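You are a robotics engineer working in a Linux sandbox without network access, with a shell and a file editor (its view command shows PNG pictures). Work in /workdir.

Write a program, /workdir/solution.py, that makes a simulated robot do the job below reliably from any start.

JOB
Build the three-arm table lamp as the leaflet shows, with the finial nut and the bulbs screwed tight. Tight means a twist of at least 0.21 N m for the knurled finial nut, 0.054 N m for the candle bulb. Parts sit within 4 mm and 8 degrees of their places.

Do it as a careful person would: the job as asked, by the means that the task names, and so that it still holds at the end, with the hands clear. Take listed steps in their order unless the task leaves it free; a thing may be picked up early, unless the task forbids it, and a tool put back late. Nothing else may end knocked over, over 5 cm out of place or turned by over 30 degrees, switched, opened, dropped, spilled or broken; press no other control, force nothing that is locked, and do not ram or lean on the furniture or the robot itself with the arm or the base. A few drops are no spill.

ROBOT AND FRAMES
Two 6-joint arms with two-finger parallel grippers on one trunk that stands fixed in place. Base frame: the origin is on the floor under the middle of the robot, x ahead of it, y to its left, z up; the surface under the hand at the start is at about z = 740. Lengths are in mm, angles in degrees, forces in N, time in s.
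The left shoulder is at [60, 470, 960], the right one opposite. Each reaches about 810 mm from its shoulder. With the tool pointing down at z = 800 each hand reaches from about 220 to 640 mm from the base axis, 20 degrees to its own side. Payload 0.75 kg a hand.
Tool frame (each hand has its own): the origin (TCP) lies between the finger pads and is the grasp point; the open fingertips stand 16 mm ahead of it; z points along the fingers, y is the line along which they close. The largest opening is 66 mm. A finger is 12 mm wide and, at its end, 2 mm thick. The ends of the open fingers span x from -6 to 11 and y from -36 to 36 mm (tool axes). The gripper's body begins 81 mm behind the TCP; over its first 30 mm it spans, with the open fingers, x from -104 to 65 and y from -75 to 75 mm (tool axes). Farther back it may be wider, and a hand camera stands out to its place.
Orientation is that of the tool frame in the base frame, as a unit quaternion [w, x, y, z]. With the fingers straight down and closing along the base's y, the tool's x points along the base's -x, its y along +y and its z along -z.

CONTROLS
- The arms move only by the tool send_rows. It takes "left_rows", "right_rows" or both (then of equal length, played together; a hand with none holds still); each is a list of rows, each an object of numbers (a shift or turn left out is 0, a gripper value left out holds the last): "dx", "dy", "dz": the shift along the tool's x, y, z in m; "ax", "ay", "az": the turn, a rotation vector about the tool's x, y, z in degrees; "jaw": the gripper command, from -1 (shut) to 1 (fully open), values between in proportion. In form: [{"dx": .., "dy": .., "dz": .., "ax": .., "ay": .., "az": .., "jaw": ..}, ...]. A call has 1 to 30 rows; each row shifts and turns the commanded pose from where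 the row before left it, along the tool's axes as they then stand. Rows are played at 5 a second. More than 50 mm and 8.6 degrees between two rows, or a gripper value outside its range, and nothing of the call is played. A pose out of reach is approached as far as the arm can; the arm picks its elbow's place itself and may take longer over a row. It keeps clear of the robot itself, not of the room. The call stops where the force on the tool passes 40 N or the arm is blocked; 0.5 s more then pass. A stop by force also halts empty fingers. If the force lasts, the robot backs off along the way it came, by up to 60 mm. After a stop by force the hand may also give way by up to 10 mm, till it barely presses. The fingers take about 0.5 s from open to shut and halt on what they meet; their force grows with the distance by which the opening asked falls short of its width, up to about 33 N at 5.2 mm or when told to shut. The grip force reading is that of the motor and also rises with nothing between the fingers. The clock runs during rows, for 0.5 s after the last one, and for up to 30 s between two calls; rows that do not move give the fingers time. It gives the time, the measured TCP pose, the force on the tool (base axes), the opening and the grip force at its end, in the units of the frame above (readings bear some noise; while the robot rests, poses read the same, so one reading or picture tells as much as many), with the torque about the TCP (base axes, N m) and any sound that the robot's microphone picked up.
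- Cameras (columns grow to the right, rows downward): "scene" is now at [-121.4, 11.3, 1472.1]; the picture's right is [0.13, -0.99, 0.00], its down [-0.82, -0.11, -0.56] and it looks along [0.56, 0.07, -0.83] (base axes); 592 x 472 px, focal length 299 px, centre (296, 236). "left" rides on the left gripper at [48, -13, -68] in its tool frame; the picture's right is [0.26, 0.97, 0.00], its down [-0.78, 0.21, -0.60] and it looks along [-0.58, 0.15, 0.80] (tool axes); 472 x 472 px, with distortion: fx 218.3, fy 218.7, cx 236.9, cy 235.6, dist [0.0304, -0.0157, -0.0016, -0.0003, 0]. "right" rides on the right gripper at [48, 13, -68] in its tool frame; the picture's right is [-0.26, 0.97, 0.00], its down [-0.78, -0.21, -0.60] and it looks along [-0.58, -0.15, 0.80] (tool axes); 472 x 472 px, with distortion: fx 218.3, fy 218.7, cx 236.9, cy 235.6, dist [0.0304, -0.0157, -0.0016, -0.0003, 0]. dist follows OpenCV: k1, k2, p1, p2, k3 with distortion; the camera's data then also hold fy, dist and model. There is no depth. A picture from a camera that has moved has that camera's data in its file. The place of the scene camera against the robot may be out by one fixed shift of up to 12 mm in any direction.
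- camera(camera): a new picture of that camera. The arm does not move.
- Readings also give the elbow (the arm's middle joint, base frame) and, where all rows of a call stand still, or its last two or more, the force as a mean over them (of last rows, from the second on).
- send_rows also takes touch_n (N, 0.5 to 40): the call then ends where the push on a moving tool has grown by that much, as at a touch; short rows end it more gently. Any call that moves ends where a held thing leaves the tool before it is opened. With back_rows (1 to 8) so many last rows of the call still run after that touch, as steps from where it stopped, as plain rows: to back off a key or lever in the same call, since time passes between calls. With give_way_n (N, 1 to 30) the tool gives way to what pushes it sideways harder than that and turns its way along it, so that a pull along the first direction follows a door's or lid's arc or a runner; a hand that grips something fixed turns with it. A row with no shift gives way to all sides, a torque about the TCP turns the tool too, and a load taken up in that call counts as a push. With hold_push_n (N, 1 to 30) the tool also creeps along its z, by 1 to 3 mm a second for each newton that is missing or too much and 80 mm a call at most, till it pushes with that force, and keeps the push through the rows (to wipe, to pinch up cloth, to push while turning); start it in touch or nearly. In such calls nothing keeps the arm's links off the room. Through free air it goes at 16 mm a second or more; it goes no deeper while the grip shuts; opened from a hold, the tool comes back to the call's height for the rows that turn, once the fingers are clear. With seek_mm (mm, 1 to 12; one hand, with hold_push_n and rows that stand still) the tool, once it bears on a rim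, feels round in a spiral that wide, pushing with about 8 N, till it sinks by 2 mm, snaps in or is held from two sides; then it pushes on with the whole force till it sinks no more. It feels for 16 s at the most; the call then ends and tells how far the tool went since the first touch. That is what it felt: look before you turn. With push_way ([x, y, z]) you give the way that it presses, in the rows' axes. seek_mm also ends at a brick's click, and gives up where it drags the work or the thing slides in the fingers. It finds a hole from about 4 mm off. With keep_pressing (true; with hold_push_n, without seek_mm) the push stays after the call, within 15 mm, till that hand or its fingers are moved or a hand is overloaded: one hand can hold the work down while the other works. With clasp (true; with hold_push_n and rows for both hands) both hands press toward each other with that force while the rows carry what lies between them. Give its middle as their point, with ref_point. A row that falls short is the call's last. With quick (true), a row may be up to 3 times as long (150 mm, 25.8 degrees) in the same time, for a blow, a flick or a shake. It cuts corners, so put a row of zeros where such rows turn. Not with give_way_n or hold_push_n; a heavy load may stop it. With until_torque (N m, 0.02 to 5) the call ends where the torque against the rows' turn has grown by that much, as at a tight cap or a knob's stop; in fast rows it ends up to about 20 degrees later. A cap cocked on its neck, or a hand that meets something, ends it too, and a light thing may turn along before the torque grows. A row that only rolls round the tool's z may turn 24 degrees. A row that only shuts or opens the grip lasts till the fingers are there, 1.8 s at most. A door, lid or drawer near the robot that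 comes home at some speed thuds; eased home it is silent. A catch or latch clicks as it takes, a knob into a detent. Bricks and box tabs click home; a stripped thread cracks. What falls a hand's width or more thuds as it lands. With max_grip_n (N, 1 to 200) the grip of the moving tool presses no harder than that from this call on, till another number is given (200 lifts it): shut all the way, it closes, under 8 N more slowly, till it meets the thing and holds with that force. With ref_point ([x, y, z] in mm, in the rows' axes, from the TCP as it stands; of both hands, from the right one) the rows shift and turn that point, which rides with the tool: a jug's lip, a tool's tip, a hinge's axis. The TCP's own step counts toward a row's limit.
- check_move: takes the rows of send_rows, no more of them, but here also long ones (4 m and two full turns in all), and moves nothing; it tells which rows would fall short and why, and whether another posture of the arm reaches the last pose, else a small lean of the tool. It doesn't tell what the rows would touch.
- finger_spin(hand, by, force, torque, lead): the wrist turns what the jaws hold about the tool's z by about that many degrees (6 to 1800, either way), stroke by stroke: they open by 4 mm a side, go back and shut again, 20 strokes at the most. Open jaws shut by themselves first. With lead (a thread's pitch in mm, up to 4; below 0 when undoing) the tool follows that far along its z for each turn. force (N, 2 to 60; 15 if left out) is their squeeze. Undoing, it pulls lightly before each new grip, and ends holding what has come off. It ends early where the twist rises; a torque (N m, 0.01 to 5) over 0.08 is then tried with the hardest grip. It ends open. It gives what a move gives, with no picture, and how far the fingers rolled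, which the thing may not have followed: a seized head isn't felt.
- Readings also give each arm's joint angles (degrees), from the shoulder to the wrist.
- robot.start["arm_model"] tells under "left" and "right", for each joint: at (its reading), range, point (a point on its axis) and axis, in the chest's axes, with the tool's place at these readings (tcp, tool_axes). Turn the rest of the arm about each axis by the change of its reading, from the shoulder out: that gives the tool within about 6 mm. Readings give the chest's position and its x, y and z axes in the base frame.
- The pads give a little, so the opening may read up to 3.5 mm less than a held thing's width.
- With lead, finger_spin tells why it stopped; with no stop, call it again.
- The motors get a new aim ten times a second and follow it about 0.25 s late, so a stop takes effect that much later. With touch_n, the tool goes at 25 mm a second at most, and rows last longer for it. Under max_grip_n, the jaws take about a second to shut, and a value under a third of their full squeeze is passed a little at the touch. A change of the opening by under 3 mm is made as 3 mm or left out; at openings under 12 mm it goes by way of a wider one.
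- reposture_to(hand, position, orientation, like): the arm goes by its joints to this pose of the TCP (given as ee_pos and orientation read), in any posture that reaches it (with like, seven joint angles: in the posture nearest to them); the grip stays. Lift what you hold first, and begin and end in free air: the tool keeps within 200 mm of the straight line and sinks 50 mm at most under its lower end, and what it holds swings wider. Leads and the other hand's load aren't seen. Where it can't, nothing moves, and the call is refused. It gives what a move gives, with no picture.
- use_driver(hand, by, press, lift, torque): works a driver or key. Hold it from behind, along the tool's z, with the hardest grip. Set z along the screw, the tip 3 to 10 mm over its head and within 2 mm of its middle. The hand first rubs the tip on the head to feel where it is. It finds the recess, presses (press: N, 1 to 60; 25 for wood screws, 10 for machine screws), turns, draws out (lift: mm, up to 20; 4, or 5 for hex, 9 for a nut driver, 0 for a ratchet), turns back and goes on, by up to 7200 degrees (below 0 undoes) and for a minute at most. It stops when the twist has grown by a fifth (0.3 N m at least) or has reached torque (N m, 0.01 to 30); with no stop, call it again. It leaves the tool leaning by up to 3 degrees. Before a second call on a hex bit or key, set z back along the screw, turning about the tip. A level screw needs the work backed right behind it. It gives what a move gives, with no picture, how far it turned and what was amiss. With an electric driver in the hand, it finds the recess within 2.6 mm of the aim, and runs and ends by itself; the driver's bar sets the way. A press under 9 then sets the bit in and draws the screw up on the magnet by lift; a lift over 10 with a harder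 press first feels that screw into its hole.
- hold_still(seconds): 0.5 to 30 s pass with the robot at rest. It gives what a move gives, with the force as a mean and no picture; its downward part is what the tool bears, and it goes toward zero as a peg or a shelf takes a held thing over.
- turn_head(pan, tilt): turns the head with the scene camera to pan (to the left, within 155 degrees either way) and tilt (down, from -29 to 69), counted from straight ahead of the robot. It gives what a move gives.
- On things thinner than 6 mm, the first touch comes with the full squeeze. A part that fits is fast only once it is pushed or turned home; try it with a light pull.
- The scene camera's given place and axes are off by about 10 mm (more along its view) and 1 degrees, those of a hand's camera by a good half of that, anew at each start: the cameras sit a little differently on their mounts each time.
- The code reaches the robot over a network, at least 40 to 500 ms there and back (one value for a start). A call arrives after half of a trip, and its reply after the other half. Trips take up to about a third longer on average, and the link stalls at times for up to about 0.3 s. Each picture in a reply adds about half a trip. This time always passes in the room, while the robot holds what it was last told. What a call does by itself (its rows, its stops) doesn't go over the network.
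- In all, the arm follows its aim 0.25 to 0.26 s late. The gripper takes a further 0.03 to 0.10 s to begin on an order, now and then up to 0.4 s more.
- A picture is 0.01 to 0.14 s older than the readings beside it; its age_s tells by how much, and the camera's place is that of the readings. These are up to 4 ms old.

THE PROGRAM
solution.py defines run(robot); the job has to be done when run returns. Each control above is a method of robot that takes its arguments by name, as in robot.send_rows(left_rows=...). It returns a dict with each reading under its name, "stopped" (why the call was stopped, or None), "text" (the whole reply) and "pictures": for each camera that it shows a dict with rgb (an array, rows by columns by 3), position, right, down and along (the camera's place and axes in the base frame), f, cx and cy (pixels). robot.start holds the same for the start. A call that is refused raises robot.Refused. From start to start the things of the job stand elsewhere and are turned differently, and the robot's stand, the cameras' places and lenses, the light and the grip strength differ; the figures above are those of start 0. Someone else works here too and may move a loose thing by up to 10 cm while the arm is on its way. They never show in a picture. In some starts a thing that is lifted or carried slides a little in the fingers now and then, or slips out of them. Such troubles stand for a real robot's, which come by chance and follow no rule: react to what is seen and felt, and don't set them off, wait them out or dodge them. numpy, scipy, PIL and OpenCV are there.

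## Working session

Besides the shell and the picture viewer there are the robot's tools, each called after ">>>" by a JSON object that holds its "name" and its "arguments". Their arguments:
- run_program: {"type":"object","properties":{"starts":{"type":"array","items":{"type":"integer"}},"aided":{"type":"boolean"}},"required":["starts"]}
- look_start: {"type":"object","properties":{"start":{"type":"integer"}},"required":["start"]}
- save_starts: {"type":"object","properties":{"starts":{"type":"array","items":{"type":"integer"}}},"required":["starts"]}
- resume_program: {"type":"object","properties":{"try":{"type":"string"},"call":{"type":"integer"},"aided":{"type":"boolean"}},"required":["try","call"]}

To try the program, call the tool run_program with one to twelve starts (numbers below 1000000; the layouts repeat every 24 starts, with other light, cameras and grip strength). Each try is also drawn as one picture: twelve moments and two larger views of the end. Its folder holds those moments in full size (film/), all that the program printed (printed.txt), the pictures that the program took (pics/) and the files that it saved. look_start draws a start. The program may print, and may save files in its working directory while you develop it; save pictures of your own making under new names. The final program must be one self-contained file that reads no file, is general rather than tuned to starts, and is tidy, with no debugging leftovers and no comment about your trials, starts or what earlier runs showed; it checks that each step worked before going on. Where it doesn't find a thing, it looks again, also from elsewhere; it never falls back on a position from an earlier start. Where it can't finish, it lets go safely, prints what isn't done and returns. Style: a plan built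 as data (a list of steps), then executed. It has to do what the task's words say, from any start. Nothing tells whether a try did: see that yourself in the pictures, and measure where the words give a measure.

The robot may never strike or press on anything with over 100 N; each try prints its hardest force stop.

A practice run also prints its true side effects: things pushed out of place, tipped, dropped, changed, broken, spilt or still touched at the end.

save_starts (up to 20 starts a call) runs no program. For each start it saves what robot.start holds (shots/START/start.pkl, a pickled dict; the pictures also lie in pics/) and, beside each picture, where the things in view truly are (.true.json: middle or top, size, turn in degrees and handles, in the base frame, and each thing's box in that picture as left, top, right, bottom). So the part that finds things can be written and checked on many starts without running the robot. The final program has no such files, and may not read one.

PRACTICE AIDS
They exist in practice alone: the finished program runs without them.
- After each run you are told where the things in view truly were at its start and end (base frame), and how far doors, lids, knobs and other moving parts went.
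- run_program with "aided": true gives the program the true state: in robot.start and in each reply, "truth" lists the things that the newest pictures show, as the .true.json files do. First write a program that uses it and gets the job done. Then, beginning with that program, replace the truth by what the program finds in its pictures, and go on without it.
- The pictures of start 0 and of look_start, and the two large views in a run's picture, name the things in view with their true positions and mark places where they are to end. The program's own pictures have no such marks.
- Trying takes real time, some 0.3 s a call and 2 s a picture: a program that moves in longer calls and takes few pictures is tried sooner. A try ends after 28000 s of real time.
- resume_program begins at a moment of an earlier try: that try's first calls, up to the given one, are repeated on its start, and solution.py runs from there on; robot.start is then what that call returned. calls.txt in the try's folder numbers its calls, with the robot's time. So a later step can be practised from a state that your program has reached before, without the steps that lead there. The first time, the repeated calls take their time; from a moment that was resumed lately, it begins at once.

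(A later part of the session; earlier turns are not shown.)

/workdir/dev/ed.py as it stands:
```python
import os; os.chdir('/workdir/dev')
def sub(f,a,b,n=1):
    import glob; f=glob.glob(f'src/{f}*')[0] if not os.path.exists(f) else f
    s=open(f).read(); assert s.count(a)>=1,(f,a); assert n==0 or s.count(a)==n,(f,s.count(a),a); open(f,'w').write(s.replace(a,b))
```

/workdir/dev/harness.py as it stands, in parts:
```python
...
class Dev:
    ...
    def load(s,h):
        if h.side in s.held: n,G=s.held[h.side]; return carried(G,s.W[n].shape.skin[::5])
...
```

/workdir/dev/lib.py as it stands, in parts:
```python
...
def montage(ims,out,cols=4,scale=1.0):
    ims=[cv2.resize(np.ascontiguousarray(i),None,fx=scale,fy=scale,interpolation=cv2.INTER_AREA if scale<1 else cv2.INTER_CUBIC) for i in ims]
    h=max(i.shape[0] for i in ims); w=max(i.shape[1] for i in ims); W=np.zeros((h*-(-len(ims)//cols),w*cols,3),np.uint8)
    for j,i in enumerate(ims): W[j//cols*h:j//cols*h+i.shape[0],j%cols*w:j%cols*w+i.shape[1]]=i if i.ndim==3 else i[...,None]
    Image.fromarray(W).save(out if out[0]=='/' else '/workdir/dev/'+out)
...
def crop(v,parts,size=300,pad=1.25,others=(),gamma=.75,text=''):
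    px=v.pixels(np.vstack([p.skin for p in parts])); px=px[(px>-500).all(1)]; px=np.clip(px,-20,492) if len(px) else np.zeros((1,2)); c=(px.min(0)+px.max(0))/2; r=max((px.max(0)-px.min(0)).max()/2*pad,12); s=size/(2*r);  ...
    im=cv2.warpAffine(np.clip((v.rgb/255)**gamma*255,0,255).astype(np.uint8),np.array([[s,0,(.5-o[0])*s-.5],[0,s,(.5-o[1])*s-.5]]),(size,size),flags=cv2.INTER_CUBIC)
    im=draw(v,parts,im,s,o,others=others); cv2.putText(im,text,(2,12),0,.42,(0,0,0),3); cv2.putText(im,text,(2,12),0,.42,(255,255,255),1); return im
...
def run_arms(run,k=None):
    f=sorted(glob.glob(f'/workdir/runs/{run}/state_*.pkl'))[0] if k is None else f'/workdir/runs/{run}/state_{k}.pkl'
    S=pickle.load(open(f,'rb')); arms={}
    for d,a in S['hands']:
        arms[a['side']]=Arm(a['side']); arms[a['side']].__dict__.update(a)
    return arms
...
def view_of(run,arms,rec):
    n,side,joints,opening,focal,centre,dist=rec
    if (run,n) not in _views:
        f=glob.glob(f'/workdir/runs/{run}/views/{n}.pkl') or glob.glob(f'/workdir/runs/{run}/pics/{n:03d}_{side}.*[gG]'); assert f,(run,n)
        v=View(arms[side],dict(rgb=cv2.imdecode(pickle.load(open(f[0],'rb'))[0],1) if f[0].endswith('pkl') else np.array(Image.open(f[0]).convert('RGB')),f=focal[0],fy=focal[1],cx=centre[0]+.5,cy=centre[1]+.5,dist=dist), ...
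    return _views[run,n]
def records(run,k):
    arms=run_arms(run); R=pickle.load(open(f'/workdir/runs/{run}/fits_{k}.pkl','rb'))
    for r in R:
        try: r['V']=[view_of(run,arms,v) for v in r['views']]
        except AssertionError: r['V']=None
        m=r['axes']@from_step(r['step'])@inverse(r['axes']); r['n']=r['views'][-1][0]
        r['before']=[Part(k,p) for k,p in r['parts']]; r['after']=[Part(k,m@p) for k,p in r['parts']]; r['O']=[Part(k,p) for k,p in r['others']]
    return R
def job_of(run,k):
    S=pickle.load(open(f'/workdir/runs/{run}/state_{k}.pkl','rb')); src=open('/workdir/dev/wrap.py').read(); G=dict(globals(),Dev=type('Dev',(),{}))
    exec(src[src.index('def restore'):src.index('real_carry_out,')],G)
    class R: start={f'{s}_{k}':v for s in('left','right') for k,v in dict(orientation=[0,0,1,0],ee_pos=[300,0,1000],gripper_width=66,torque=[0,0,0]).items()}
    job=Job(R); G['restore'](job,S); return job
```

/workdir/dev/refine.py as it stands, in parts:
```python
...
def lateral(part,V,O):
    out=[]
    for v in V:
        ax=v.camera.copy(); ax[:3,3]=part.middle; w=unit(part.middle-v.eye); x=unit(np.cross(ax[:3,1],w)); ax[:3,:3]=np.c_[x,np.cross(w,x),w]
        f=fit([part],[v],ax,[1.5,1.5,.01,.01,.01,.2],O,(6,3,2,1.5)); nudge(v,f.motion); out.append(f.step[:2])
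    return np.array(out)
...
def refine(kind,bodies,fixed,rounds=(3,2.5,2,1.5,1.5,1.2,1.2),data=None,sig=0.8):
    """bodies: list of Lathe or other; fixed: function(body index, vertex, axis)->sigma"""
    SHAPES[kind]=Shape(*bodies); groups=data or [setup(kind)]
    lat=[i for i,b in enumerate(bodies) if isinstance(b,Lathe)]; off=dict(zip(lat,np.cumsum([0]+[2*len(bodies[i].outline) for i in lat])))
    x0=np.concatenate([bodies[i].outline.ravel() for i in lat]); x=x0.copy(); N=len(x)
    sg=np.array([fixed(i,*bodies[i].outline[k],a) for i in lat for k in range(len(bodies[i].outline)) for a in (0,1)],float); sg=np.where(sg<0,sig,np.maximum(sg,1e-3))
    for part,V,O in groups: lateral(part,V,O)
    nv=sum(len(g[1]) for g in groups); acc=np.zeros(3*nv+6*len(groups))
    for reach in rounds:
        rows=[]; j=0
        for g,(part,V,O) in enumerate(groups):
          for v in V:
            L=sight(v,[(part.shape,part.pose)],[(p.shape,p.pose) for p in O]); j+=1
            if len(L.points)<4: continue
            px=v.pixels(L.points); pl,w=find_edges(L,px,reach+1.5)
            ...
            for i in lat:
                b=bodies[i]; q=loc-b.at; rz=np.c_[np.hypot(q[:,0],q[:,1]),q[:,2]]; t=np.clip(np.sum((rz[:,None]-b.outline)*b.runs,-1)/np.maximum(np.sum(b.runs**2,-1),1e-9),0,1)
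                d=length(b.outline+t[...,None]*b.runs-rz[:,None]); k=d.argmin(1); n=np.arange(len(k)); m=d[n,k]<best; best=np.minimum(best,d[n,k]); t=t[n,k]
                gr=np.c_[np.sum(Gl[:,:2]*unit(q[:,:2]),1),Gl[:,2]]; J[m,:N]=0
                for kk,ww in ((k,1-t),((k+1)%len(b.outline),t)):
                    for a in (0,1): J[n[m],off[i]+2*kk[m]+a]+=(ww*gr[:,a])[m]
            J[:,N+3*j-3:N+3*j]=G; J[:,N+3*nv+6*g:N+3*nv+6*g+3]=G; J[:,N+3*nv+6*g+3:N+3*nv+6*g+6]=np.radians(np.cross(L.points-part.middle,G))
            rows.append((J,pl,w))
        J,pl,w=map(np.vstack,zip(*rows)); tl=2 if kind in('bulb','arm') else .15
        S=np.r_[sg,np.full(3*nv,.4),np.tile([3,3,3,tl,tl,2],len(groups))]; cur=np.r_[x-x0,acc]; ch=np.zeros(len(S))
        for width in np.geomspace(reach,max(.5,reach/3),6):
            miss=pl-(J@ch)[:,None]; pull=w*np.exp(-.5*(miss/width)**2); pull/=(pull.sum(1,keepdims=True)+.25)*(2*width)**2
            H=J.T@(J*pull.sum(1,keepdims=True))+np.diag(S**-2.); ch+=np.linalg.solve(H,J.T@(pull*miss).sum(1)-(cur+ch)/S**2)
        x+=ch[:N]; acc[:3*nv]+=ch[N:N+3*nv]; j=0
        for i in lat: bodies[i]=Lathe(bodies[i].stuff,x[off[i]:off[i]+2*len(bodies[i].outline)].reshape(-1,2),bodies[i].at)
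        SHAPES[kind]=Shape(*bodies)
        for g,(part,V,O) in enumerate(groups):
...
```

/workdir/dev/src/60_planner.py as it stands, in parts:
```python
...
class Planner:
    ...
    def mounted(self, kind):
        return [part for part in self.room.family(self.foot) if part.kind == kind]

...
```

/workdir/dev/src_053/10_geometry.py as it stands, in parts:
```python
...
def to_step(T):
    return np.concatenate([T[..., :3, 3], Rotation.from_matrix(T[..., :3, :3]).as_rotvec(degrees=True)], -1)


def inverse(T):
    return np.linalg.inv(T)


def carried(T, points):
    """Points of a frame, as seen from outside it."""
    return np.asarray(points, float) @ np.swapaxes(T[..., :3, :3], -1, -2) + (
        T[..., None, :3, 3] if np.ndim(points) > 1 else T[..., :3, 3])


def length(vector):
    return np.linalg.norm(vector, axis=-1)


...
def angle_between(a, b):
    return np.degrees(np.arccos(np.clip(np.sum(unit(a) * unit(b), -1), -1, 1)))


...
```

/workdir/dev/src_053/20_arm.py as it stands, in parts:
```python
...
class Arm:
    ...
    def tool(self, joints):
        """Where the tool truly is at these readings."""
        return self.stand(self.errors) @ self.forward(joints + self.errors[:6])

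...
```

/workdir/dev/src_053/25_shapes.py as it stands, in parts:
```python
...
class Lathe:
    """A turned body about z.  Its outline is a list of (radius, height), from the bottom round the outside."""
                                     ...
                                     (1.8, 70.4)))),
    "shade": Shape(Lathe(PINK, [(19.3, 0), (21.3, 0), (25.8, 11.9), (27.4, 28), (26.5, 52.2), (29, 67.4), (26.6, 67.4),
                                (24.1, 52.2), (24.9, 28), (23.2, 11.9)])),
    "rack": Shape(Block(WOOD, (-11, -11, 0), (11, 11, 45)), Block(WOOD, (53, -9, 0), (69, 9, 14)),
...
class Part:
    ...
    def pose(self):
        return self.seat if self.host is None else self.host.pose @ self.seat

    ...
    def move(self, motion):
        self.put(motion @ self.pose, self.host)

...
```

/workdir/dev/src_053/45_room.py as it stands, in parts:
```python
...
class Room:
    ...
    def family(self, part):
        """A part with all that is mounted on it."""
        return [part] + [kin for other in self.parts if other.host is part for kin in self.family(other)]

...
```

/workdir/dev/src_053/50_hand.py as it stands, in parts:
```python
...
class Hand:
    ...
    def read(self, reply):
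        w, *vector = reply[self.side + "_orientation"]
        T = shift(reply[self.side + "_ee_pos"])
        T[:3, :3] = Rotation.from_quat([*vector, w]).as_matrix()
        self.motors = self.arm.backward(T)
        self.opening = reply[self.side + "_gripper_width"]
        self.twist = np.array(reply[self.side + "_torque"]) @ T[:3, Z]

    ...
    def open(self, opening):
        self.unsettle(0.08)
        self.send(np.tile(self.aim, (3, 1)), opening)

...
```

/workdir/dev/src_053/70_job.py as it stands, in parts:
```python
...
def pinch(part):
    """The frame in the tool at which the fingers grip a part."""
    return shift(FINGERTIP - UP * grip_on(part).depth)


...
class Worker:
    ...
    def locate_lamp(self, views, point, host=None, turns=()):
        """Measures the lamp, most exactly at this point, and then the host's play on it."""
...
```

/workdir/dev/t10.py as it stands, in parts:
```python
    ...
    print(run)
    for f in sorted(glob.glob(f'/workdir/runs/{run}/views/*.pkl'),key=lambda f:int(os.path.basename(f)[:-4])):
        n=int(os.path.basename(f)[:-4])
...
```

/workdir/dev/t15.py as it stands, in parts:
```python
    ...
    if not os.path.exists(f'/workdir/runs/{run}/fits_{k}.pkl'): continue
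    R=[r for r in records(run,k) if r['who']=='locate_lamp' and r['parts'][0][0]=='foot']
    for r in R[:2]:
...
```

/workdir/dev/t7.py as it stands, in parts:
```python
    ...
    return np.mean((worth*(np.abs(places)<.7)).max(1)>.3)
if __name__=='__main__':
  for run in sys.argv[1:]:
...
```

View /workdir/dev/a.png

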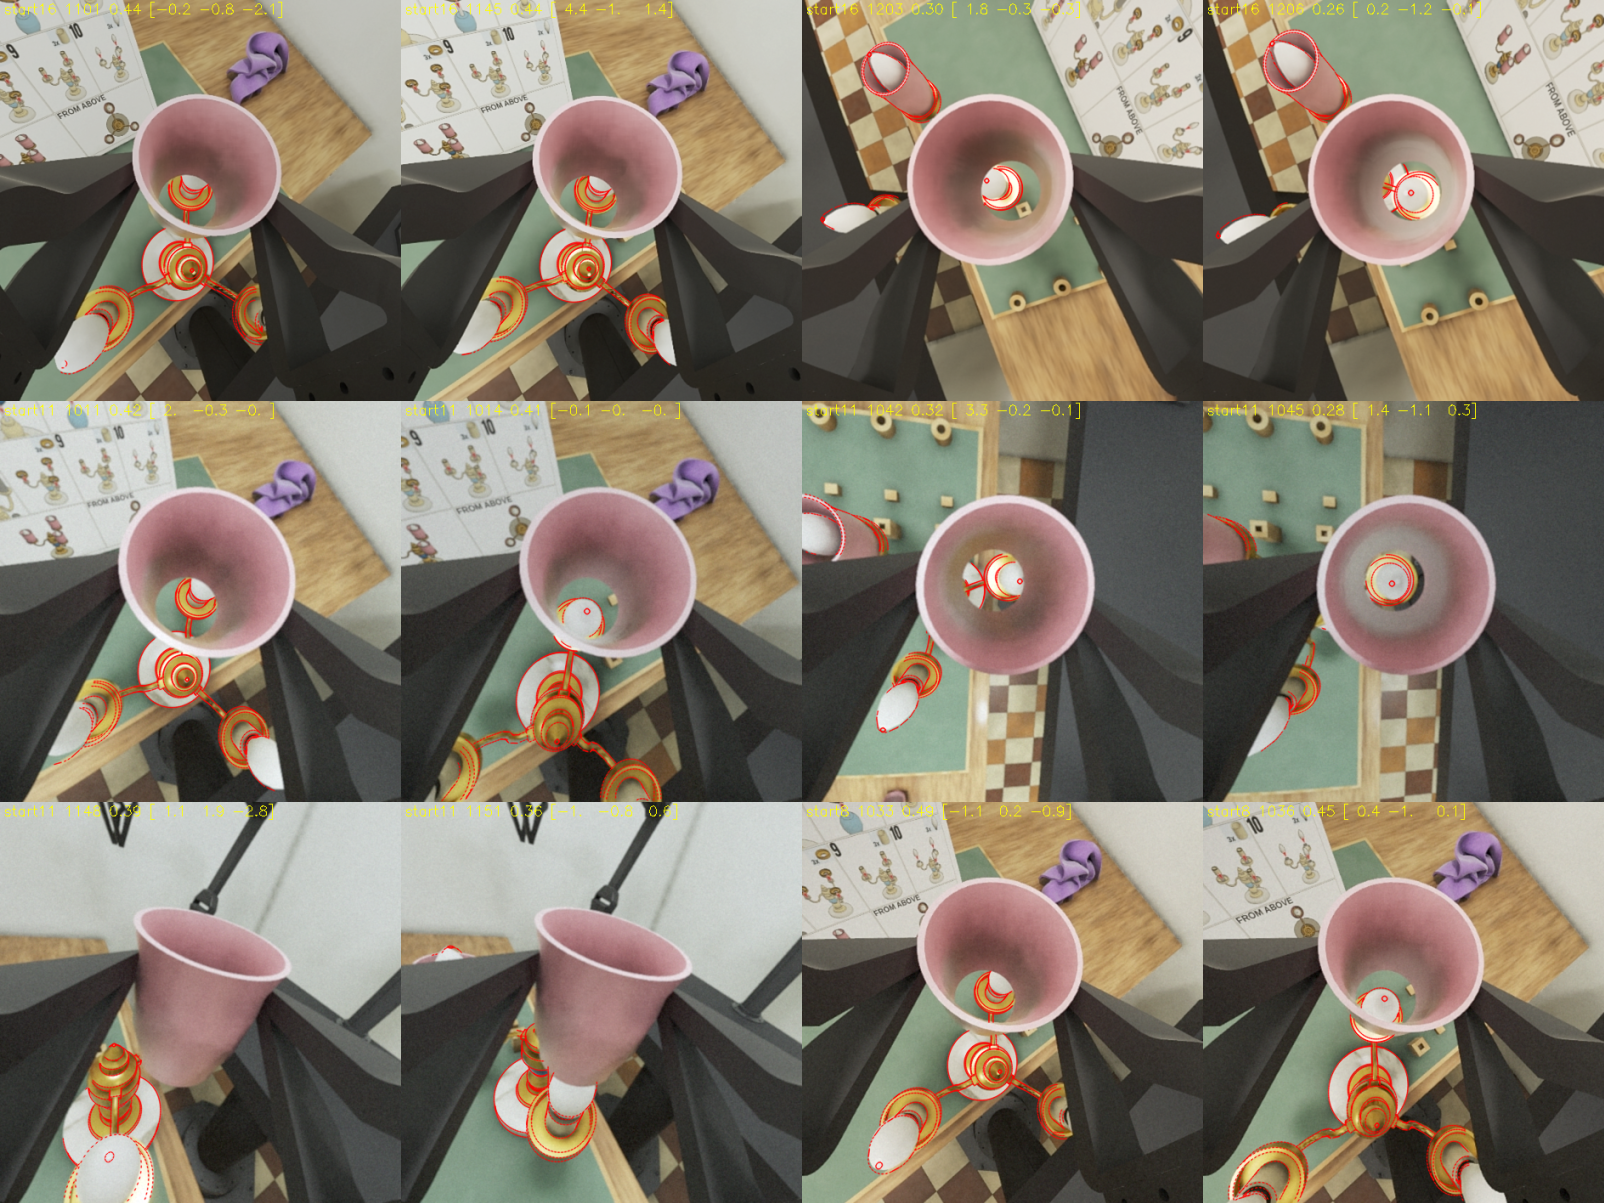

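```bash
cd /workdir/dev; export OPENBLAS_NUM_THREADS=1; python3 - <<'E'
import json,glob
T=json.load(open(glob.glob('/workdir/shots/0/pics/*scene*.true.json')[0]))['things']
for t in T:
    if 'shade' in t['name'] or 'pan' in t['name'] or 'sleeve' in t['name']: print({k:v for k,v in t.items() if k!='box'})
E
cat > t16.py <<'E'
from lib import *
ims=[]; G=[]
for run in sorted(glob.glob('/workdir/runs/053_*')):
  run=run.split('/')[-1]
  for k in (25,26,27):
    if not os.path.exists(f'/workdir/runs/{run}/fits_{k}.pkl'): continue
    R=[r for r in records(run,k) if r['who']=='note_load']
    if not R: continue
    r=R[0]; v=r['V'][-1]; p=r['after'][0]; lean=angle_between(v.tool[:3,2],-p.pose[:3,2])*np.sign(v.tool[:3,0]@p.pose[:3,2])
    ims.append((lean,crop(v,[p],400,1.1,text=f"{run[4:]} {r['n']} {lean:.0f} {r['support']:.2f}")))
ims.sort(key=lambda e:e[0]); print([round(l) for l,_ in ims])
montage([i for _,i in ims[::2]][:12],'a.png',4)
E
python3 t16.py
```

```text
{'name': 'drip pan', 'centre': [329.0, 180.0, 755.0], 'size': [58.0, 58.0, 12.0], 'yaw': 77.0, 'tilt': 0, 'foot_top_z': [749.0, 761.0]}
{'name': 'candle sleeve', 'centre': [541.0, 77.0, 763.0], 'size': [29.0, 29.0, 28.0], 'yaw': 12.0, 'tilt': 0, 'foot_top_z': [749.0, 777.0]}
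{'name': 'tulip shade', 'centre': [408.0, 246.0, 783.0], 'size': [57.0, 54.0, 68.0], 'yaw': 79.0, 'tilt': 0, 'foot_top_z': [749.0, 817.0]}
{'name': 'drip pan', 'centre': [488.0, 188.0, 755.0], 'size': [58.0, 58.0, 12.0], 'yaw': -90.0, 'tilt': 0, 'foot_top_z': [749.0, 761.0]}
{'name': 'candle sleeve', 'centre': [488.0, 91.0, 763.0], 'size': [29.0, 29.0, 28.0], 'yaw': 56.0, 'tilt': 0, 'foot_top_z': [749.0, 777.0]}
{'name': 'tulip shade', 'centre': [380.0, 382.0, 774.0], 'size': [57.0, 54.0, 68.0], 'yaw': -44.0, 'tilt': 0, 'foot_top_z': [740.0, 808.0]}
{'name': 'drip pan', 'centre': [583.0, 188.0, 755.0], 'size': [58.0, 58.0, 12.0], 'yaw': -90.0, 'tilt': 0, 'foot_top_z': [749.0, 761.0]}
{'name': 'candle sleeve', 'centre': [543.0, -159.0, 763.0], 'size': [29.0, 29.0, 28.0], 'yaw': -45.0, 'tilt': 0, 'foot_top_z': [749.0, 777.0]}
[-8, 0, 0, 7, 7, 14, 15, 15, 22, 23, 30, 30, 30, 30, 44, 45, 51, 52, 52, 52, 52, 53, 90]
```

View /workdir/dev/a.png

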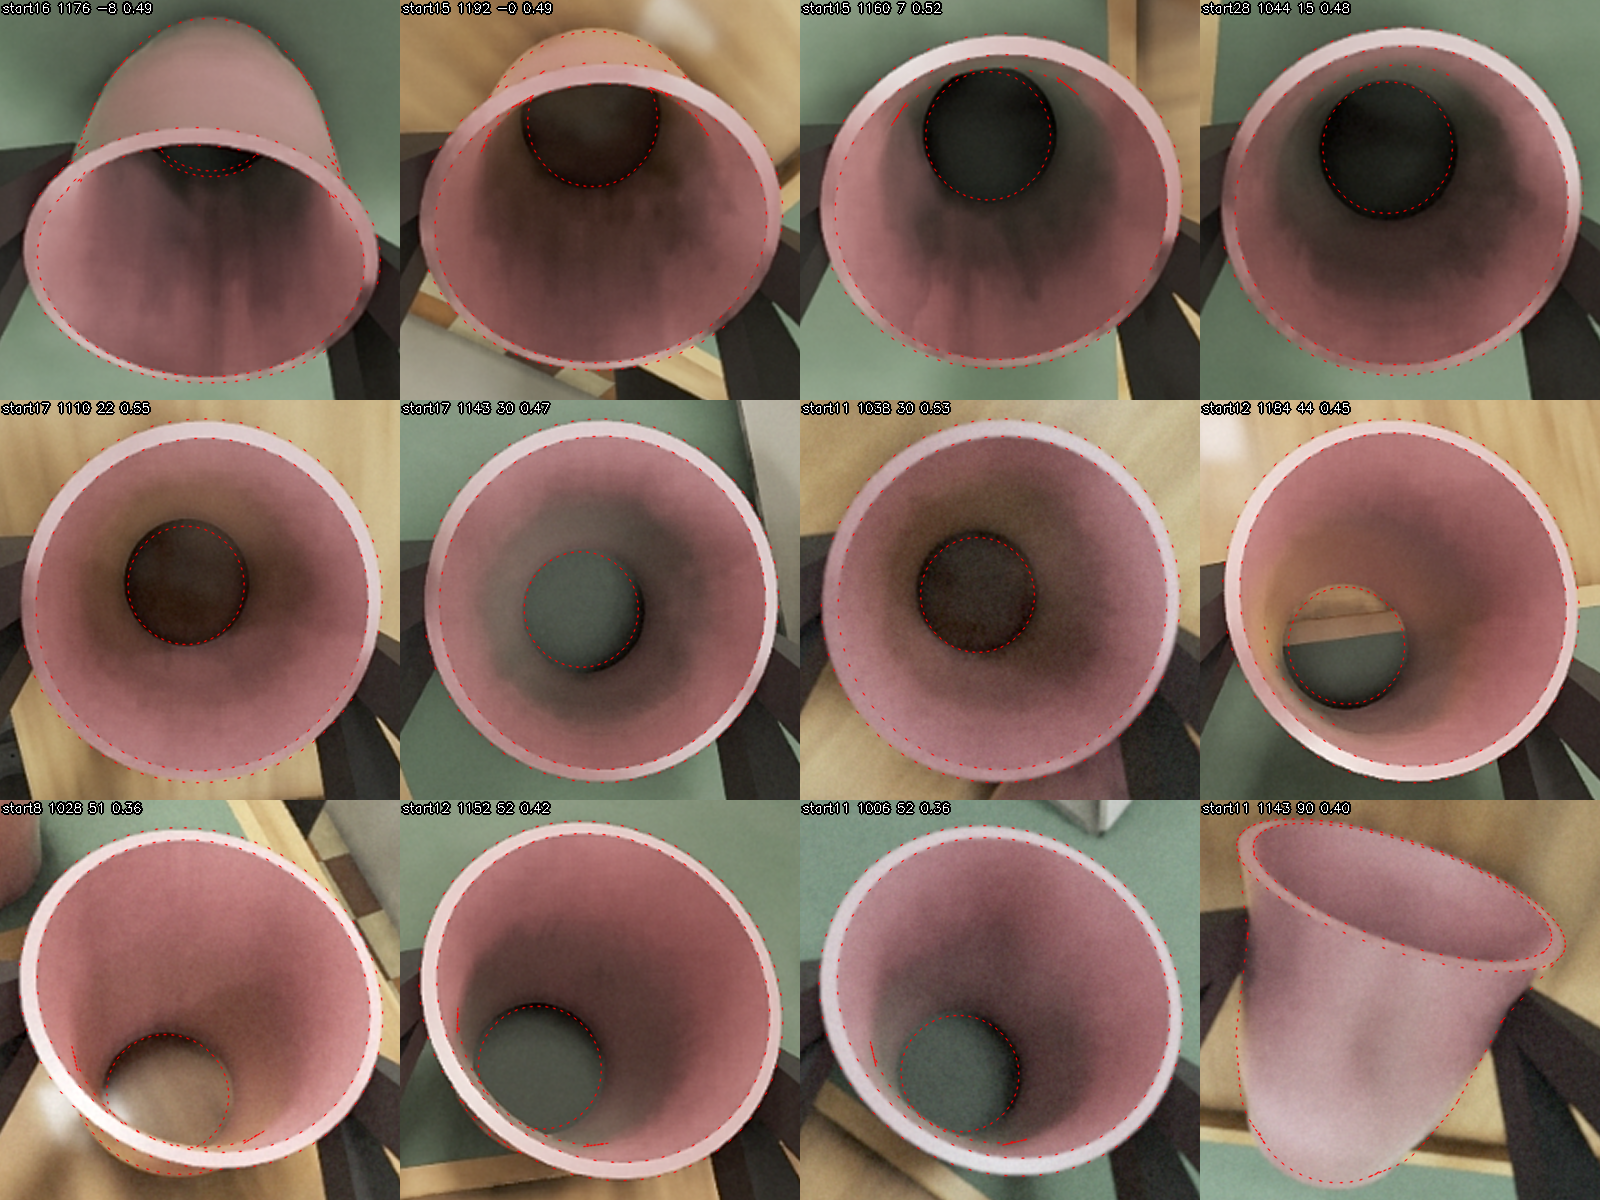

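```bash
cd /workdir/dev; export OPENBLAS_NUM_THREADS=1; cat > t17.py <<'E'
src=open('/workdir/dev/refine.py').read().replace("tl=2 if kind in('bulb','arm') else .15","tl=2").replace("for part,V,O in groups: lateral(part,V,O)","")
exec(src)
groups=[]; tags=[]
for run in sorted(glob.glob('/workdir/runs/053_*'))+sorted(glob.glob('/workdir/runs/050_*')):
  run=run.split('/')[-1]
  for k in (25,26,27):
    if not os.path.exists(f'/workdir/runs/{run}/fits_{k}.pkl'): continue
    RR=records(run,k); R=[r for r in RR if r['who']=='note_load']
    if not R or not R[0]['V']: continue
    r=R[0]; v=r['V'][-1]; p=r['after'][0]; seat=inverse(v.tool)@p.pose
    try: d=pickle.load(open(f'/workdir/runs/{run}/views/{r["n"]+2}.pkl','rb'))
    except Exception: continue
    w=view_of(run,run_arms(run),d[1]); groups.append((Part('shade',w.tool@seat),[w],[])); tags.append(run[4:]+str(w.number))
    L=[q for q in RR if q['who']=='locate' and q['n']<r['n']][-1]
    groups.append((L['after'][0],L['V'],L['O'])); tags.append(run[4:]+str(L['n']))
print(len(groups))
out=[(20.5,0),(22.6,0),(25.8,11.9),(27.4,28),(26.5,52.2),(28.7,67.8),(26.4,67.8),(24.1,52.2),(24.9,28),(23.2,11.9)]
refine('shade',[Lathe(PINK,out)],lambda i,r,z,a: 0 if a==1 and z in(0,67.8) else (1.5 if a==1 else 0.15 if r==28.7 else .8),data=groups)
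ims=[crop(V[-1],[p],330,1.1,text=t) for (p,V,O),t in zip(groups,tags)]
montage(ims[0:40:4]+ims[1:40:4],'a.png',5)
print(np.mean([fit([p],V[-1:],p.pose,np.full(6,.01),O,(1.2,)).support for p,V,O in groups]))
E
python3 t17.py | cut -c1-400
```

```text
72
shade z 788.2 sup [np.float64(0.49)]
    [(20.9, 0.0), (23.4, -0.0), (25.1, 11.9), (27.4, 24.9), (27.0, 58.3), (28.9, 67.8), (26.7, 67.8), (24.2, 56.0), (23.2, 29.4), (23.1, 11.9)]
0.515789764332917
```

View /workdir/dev/a.png

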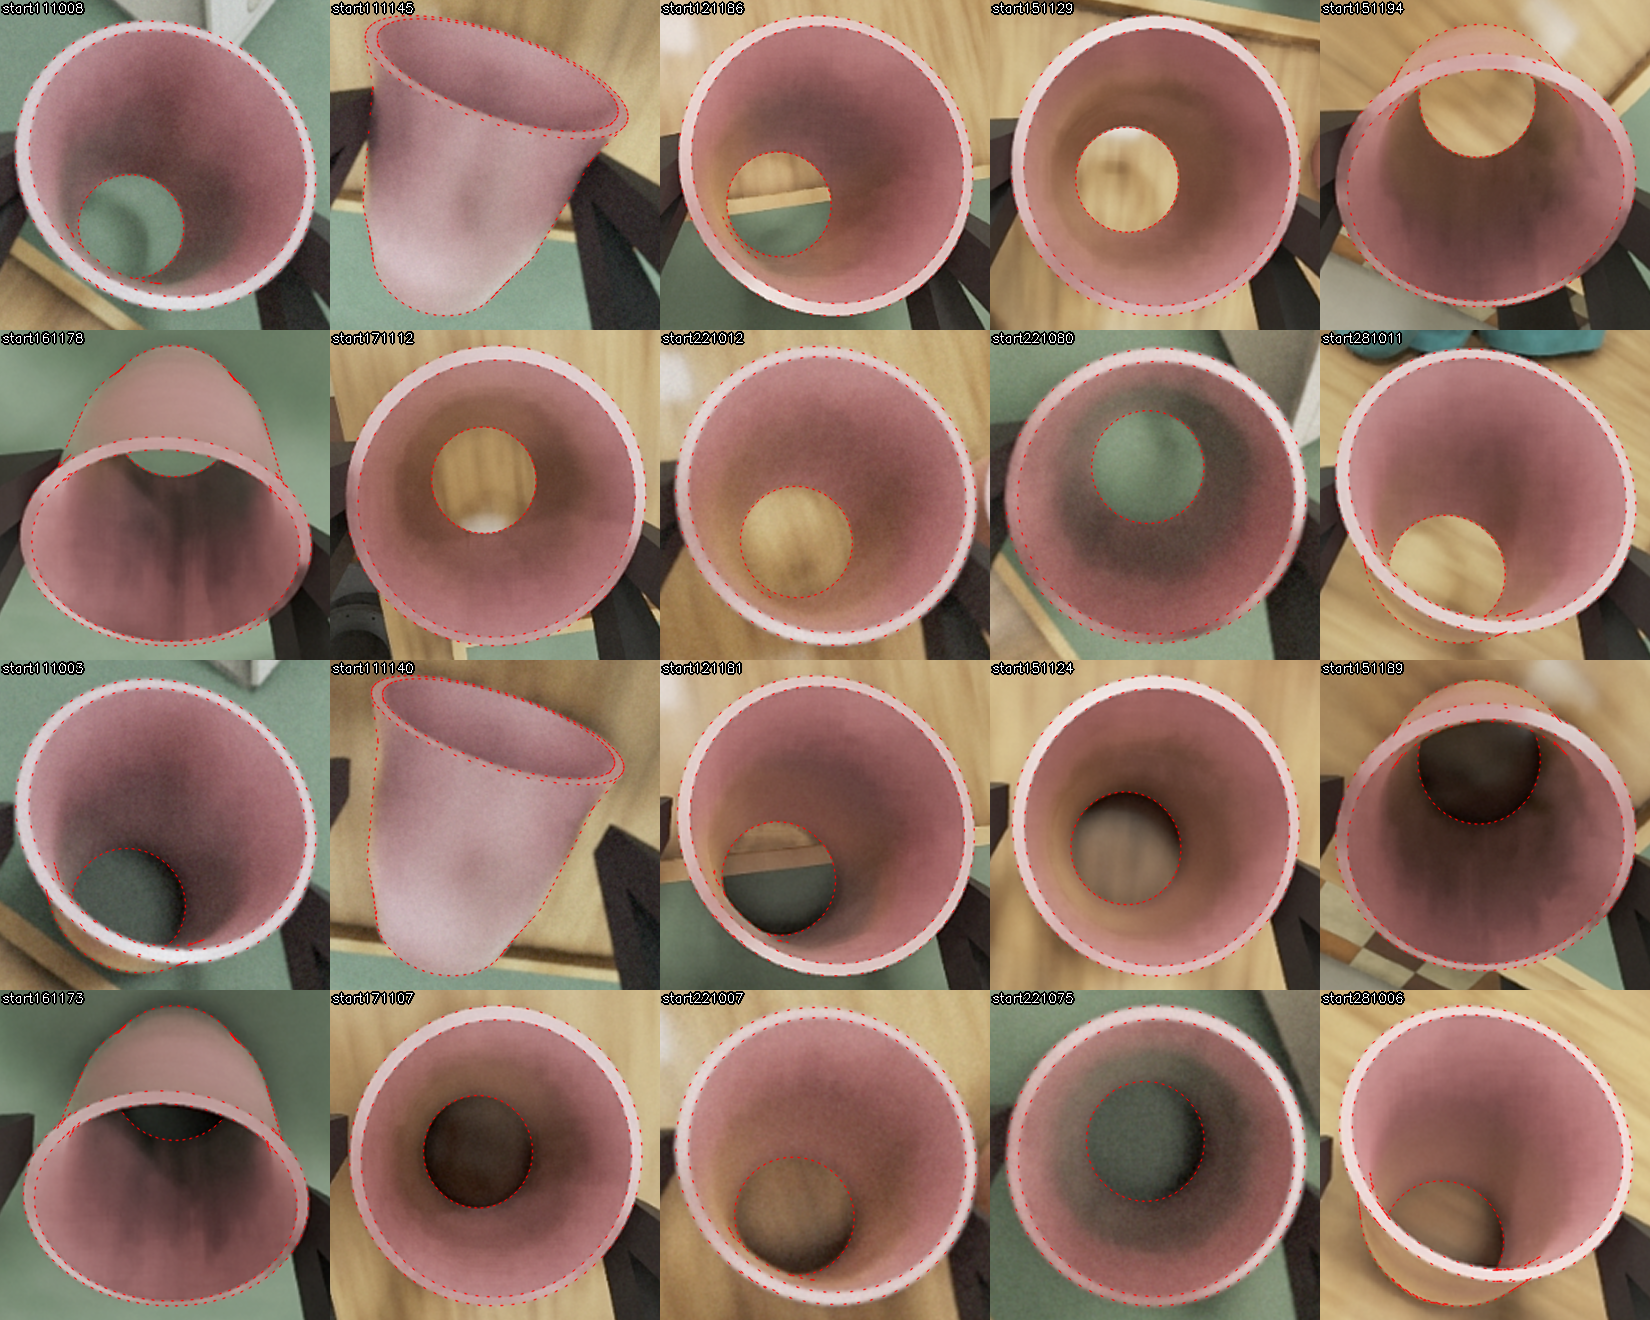

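```bash
cd /workdir/dev; export OPENBLAS_NUM_THREADS=1; cp -r src src_054; python3 - <<'E'
exec(open('ed.py').read())
sub('25','''[(19.3, 0), (21.3, 0), (25.8, 11.9), (27.4, 28), (26.5, 52.2), (29, 67.4), (26.6, 67.4),
                                (24.1, 52.2), (24.9, 28), (23.2, 11.9)]''','''[(20.8, 0), (23.2, 0), (25.1, 11.9), (27.3, 25), (26.8, 57), (28.7, 67.7), (26.5, 67.7),
                                (24.5, 57), (25, 25)]''')
E
cat > t18.py <<'E'
from lib import *
import lib,re
def vw(run,arms,n):
    d=pickle.load(open(f'/workdir/runs/{run}/views/{n}.pkl','rb')); v=view_of(run,arms,d[1]); v.truth=d[2]; return v
CASES=[]
for run in sorted(glob.glob('/workdir/runs/053_*'))+sorted(glob.glob('/workdir/runs/050_*')):
  run=run.split('/')[-1]
  for k in (25,26,27):
    if not os.path.exists(f'/workdir/runs/{run}/fits_{k}.pkl'): continue
    RR=records(run,k); arms=run_arms(run); L=[r for r in RR if r['who']=='locate_lamp' and r['parts'][0][0]=='foot' and len(r['views'])==2]
    if not L: continue
    n0=L[0]['views'][0][0]; N=[r for r in RR if r['who']=='note_load' and r['n']<n0]
    if not N: continue
    ns=sorted(int(f.split('/')[-1][:-4]) for f in glob.glob(f'/workdir/runs/{run}/views/*.pkl')); ns=[n for n in ns if n>=n0][:6]
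    CASES.append((run,k,N[-1],[vw(run,arms,n) for n in ns],[r for r in RR if r['who']=='locate_lamp' and r['n']==n0],vw(run,arms,N[-1]['n']+2) if os.path.exists(f'/workdir/runs/{run}/views/{N[-1]["n"]+2}.pkl') else None))
def setup(case):
    run,k,N,V,L0,air=case; job=job_of(run,k); lamp=job.room.family(job.foot)
    for p in job.room.parts:
        if p not in lamp: p.lost=True
    sh=[p for p in job.room.parts if p.kind=='shade' and p not in lamp][0]; sh.lost=False
    v=N['V'][-1]; sh.host=None; sh.seat=N['after'][0].pose
    job.foot.put(L0[0]['before'][0].pose,None)
    host=min(job.planner.mounted('arm'),key=lambda a:length((a.pose-L0[1]['before'][0].pose)[:3,3])) if len(L0)>1 else None
    sh.move(fit([sh],[v],v.tool@pinch(sh),[.7,.4,.7,.7,1.5,.7],(),(5,2.5,1.2)).motion); seat=inverse(v.tool)@sh.pose; seats=[seat]
    if air: sh.seat=air.tool@seat; sh.move(fit([sh],[air],air.tool@pinch(sh),[.7,.4,.7,.7,1.5,.7],(),(3,2,1.2)).motion); seats.append(inverse(air.tool)@sh.pose)
    return job,sh,host,seats[-1],seats
def error(v,sh,host):
    S=[t for t in v.truth if 'shade' in t['name'] and length(np.array(t['centre'])-sh.middle)<20]; sock=carried(host.pose,[SOCKET,0,16]); P=[t for t in v.truth if 'pan' in t['name'] and length(np.array(t['centre'])-sock)<20]
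    Q=[t for t in v.truth if 'sleeve' in t['name'] and length((np.array(t['centre'])-sock)[:2])<20]
    if not(S and P): return np.full(3,np.nan)
    c=np.array(P[0]['centre'],float)
    if Q: c[:2]=(c[:2]+np.array(Q[0]['centre'][:2]))/2
    return (sock-sh.middle)-(c-np.array(S[0]['centre']))
def replay(method,show=False):
    out=[]; ims=[]
    for case in CASES:
        job,sh,host,seat,_=setup(case); V=case[3]; E=[]
        if host is None: continue
        for i,v in enumerate(V[:5]):
            sh.seat=v.tool@seat
            try: s=method(job,V[:i+1],host,sh,seat)
            except Trouble: s=0
            E.append(error(v,sh,host))
            if show and i in show: ims.append(crop(v,job.room.family(host)[1:],330,1.3,others=[sh],text=f'{case[0][4:]} {v.number} {E[-1].round(1)} {s:.2f}'))
        out.append(E)
    out=np.array(out); d=length(out[...,:2]); ok=~np.isnan(d[:,2])
    print(method.__name__,'n',ok.sum(),'rms',np.sqrt(np.nanmean(d**2,0)),'max',np.nanmax(d,0),'z',np.nanmean(out[...,2],0)[2].round(2),np.nanstd(out[...,2],0)[2].round(2)); 
    return out,ims
def old(job,V,host,sh,seat):
    if len(V)<4: job.locate_lamp(V[:1]+V[1:][-1:],carried(host.pose,[SOCKET,0,100]),host)
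    return 0
if __name__=='__main__':
    for c in CASES: 
        j,sh,h,seat,S=setup(c); print(c[0],c[1],to_step(inverse(inverse(c[2]['V'][-1].tool)@c[2]['after'][0].pose)@S[0]).round(1),to_step(inverse(S[0])@S[-1]).round(1))
    out,ims=replay(old,(2,)); print(np.round(out[:,2],1)); montage(ims[:20],'a.png',5)
E
python3 t18.py
```

```text
053_start11 25 [ 0.1  0.1 -0.1 -0.  -0.1 -0. ] [-0.1 -0.   0.  -0.   0.1  0. ]
053_start11 26 [-0.7  0.7 -0.   0.8  0.7 -0. ] [-0.1  0.   0.   0.   0.1 -0. ]
053_start11 27 [ 0.4  0.1 -0.2 -0.  -0.4  0. ] [ 0.2  0.  -0.1  0.  -0.  -0. ]
053_start12 25 [ 0.4  0.2 -0.1  0.1 -0.3 -0. ] [ 0.  0.  0.  0. -0. -0.]
053_start12 26 [-0.4 -0.3 -0.1 -0.3  0.3  0. ] [-0.1 -0.1  0.  -0.1  0.1  0. ]
053_start12 27 [-0.3 -0.6 -0.  -0.3  0.4 -0. ] [-0.   0.  -0.   0.   0.1 -0. ]
053_start15 25 [ 1.   0.1  0.   0.1 -0.9 -0. ] [ 0.1 -0.1  0.  -0.1 -0.1  0. ]
053_start15 26 [-0.2  0.5 -0.1  0.5  0.1 -0. ] [-0.2 -0.   0.  -0.   0.1 -0. ]
053_start15 27 [0.2 0.9 0.1 0.6 0.  0. ] [-0. -0.  0. -0.  0. -0.]
053_start16 25 [-0.1  0.7  0.   0.4  0.1  0. ] [-0. -0. -0. -0.  0.  0.]
053_start16 26 [ 0.3  0.8 -0.   0.8 -0.2  0. ] [-0.   0.1  0.   0.1  0.  -0. ]
053_start17 25 [ 0.3  0.6 -0.   0.5 -0.1  0. ] [-0.  0.  0.  0.  0. -0.]
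053_start17 26 [ 0.2  0.8 -0.1  0.8 -0.2 -0. ] [-0. -0.  0. -0.  0. -0.]
053_start17 27 [-0.8 -0.6 -0.1 -0.6  0.8  0. ] [ 0.1 -0.1 -0.  -0.1 -0.1 -0. ]
053_start22 25 [ 0.3  1.  -0.2  1.  -0.4 -0. ] [-0.  -0.1  0.  -0.1  0.   0. ]
053_start22 26 [ 0.   0.9  0.   0.9 -0.1 -0. ] [-0.2 -0.1  0.1 -0.1  0.2  0. ]
053_start22 27 [-0.8 -0.5 -0.  -0.5  0.8  0. ] [-0.2 -0.2 -0.  -0.2  0.2  0. ]
053_start28 25 [ 0.2 -0.  -0.2 -0.1 -0.4  0. ] [ 0. -0. -0. -0. -0.  0.]
053_start28 26 [ 0.3  0.1 -0.1  0.1 -0.5  0. ] [-0.  -0.1  0.  -0.1 -0.   0. ]
053_start28 27 [-1.  -0.5 -0.3 -0.5  1.   0. ] [-0.1  0.  -0.   0.   0.1  0. ]
053_start8 25 [0.2 0.7 0.  0.6 0.  0. ] [ 0. -0.  0. -0. -0. -0.]
053_start8 26 [-0.2 -1.1 -0.  -1.1  0.2  0. ] [ 0. -0. -0.  0. -0. -0.]
053_start8 27 [-0.1 -0.9  0.  -0.9  0.2 -0. ] [ 0.  -0.1 -0.  -0.1 -0.  -0. ]
050_start24 25 [ 0.1  0.2 -0.1  0.3 -0.   0. ] [ 0.   0.   0.   0.1 -0.1  0. ]
050_start24 26 [ 0.1 -0.2 -0.3 -0.  -0.   0. ] [ 0.  -0.1 -0.  -0.1  0.  -0. ]
050_start24 27 [-0.3 -0.8 -0.  -0.7  0.3 -0. ] [-0.1 -0.  -0.  -0.   0.1 -0. ]
050_start25 25 [ 0.1 -0.1 -0.3 -0.1 -0.  -0. ] [ 0.1  0.   0.  -0.1 -0.1 -0. ]
050_start25 26 [-0.7 -1.4  0.5 -1.3  0.6  0. ] [-0.2 -0.3  0.2 -0.3  0.1  0. ]
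050_start25 27 [ 0.  -1.  -0.  -1.   0.1 -0. ] [ 0.  -0.1 -0.  -0.1  0.  -0. ]
050_start26 25 [-0.4 -0.7 -0.  -0.6  0.3 -0. ] [-0.  0. -0.  0.  0. -0.]
050_start26 26 [ 0.   0.4 -0.3 -0.1  0.2  0. ] [ 0.2 -0.1  0.  -0.1 -0.1 -0. ]
050_start26 27 [ 0.5  0.7 -0.   0.7 -0.4 -0. ] [ 0.   0.1  0.   0.1 -0.  -0. ]
050_start31 25 [-0.1  0.9  0.   0.8  0.2  0. ] [-0.  -0.1  0.  -0.1  0.1 -0. ]
050_start31 26 [ 0.5  0.4 -0.2  0.3 -0.4  0. ] [ 0.1 -0.  -0.  -0.  -0.  -0. ]
050_start31 27 [ 0.2  0.2 -0.2  0.3 -0.3  0. ] [ 0. -0.  0.  0. -0.  0.]
old n 25 rms [1.61 1.74 1.64 1.61 1.67] max [4.04 4.22 4.71 4.43 5.51] z -0.8 1.47
[[ nan  nan  nan]
 [ 4.4  1.7 -3.5]
 [-0.7 -1.5 -0.8]
 [-0.3 -0.9 -0.4]
 [ 0.8 -1.9 -2.4]
 [ nan  nan  nan]
 [ nan  nan  nan]
 [ 0.4  0.6 -2.8]
 [ 1.4 -0.9 -1.1]
 [ 0.1 -0.1 -1.4]
 [ 2.1 -3.1  0.9]
 [ 1.1 -0.6 -0.5]
 [ 0.9 -0.9 -3.3]
 [ nan  nan  nan]
 [-0.7 -0.5  0.4]
 [ nan  nan  nan]
 [-0.2 -0.7 -1.3]
 [ 0.5 -0.4 -3.6]
 [-0.1 -0.3  0.4]
 [ nan  nan  nan]
 [ 1.2 -1.1 -1.5]
 [ 0.1 -0.8  1.5]
 [ nan  nan  nan]
 [-0.2 -1.8 -0.5]
 [-0.  -1.   0.7]
 [-0.3  0.  -0.2]
 [ 0.7 -1.3 -0.6]
 [ 1.1 -0.6  1.9]
 [ nan  nan  nan]
 [-0.2 -1.3 -1.9]
 [ 0.8  0.8  0.4]
 [ nan  nan  nan]
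 [-0.1 -0.3  0. ]
 [ 0.1 -0.9 -0.4]
 [ nan  nan  nan]]
```

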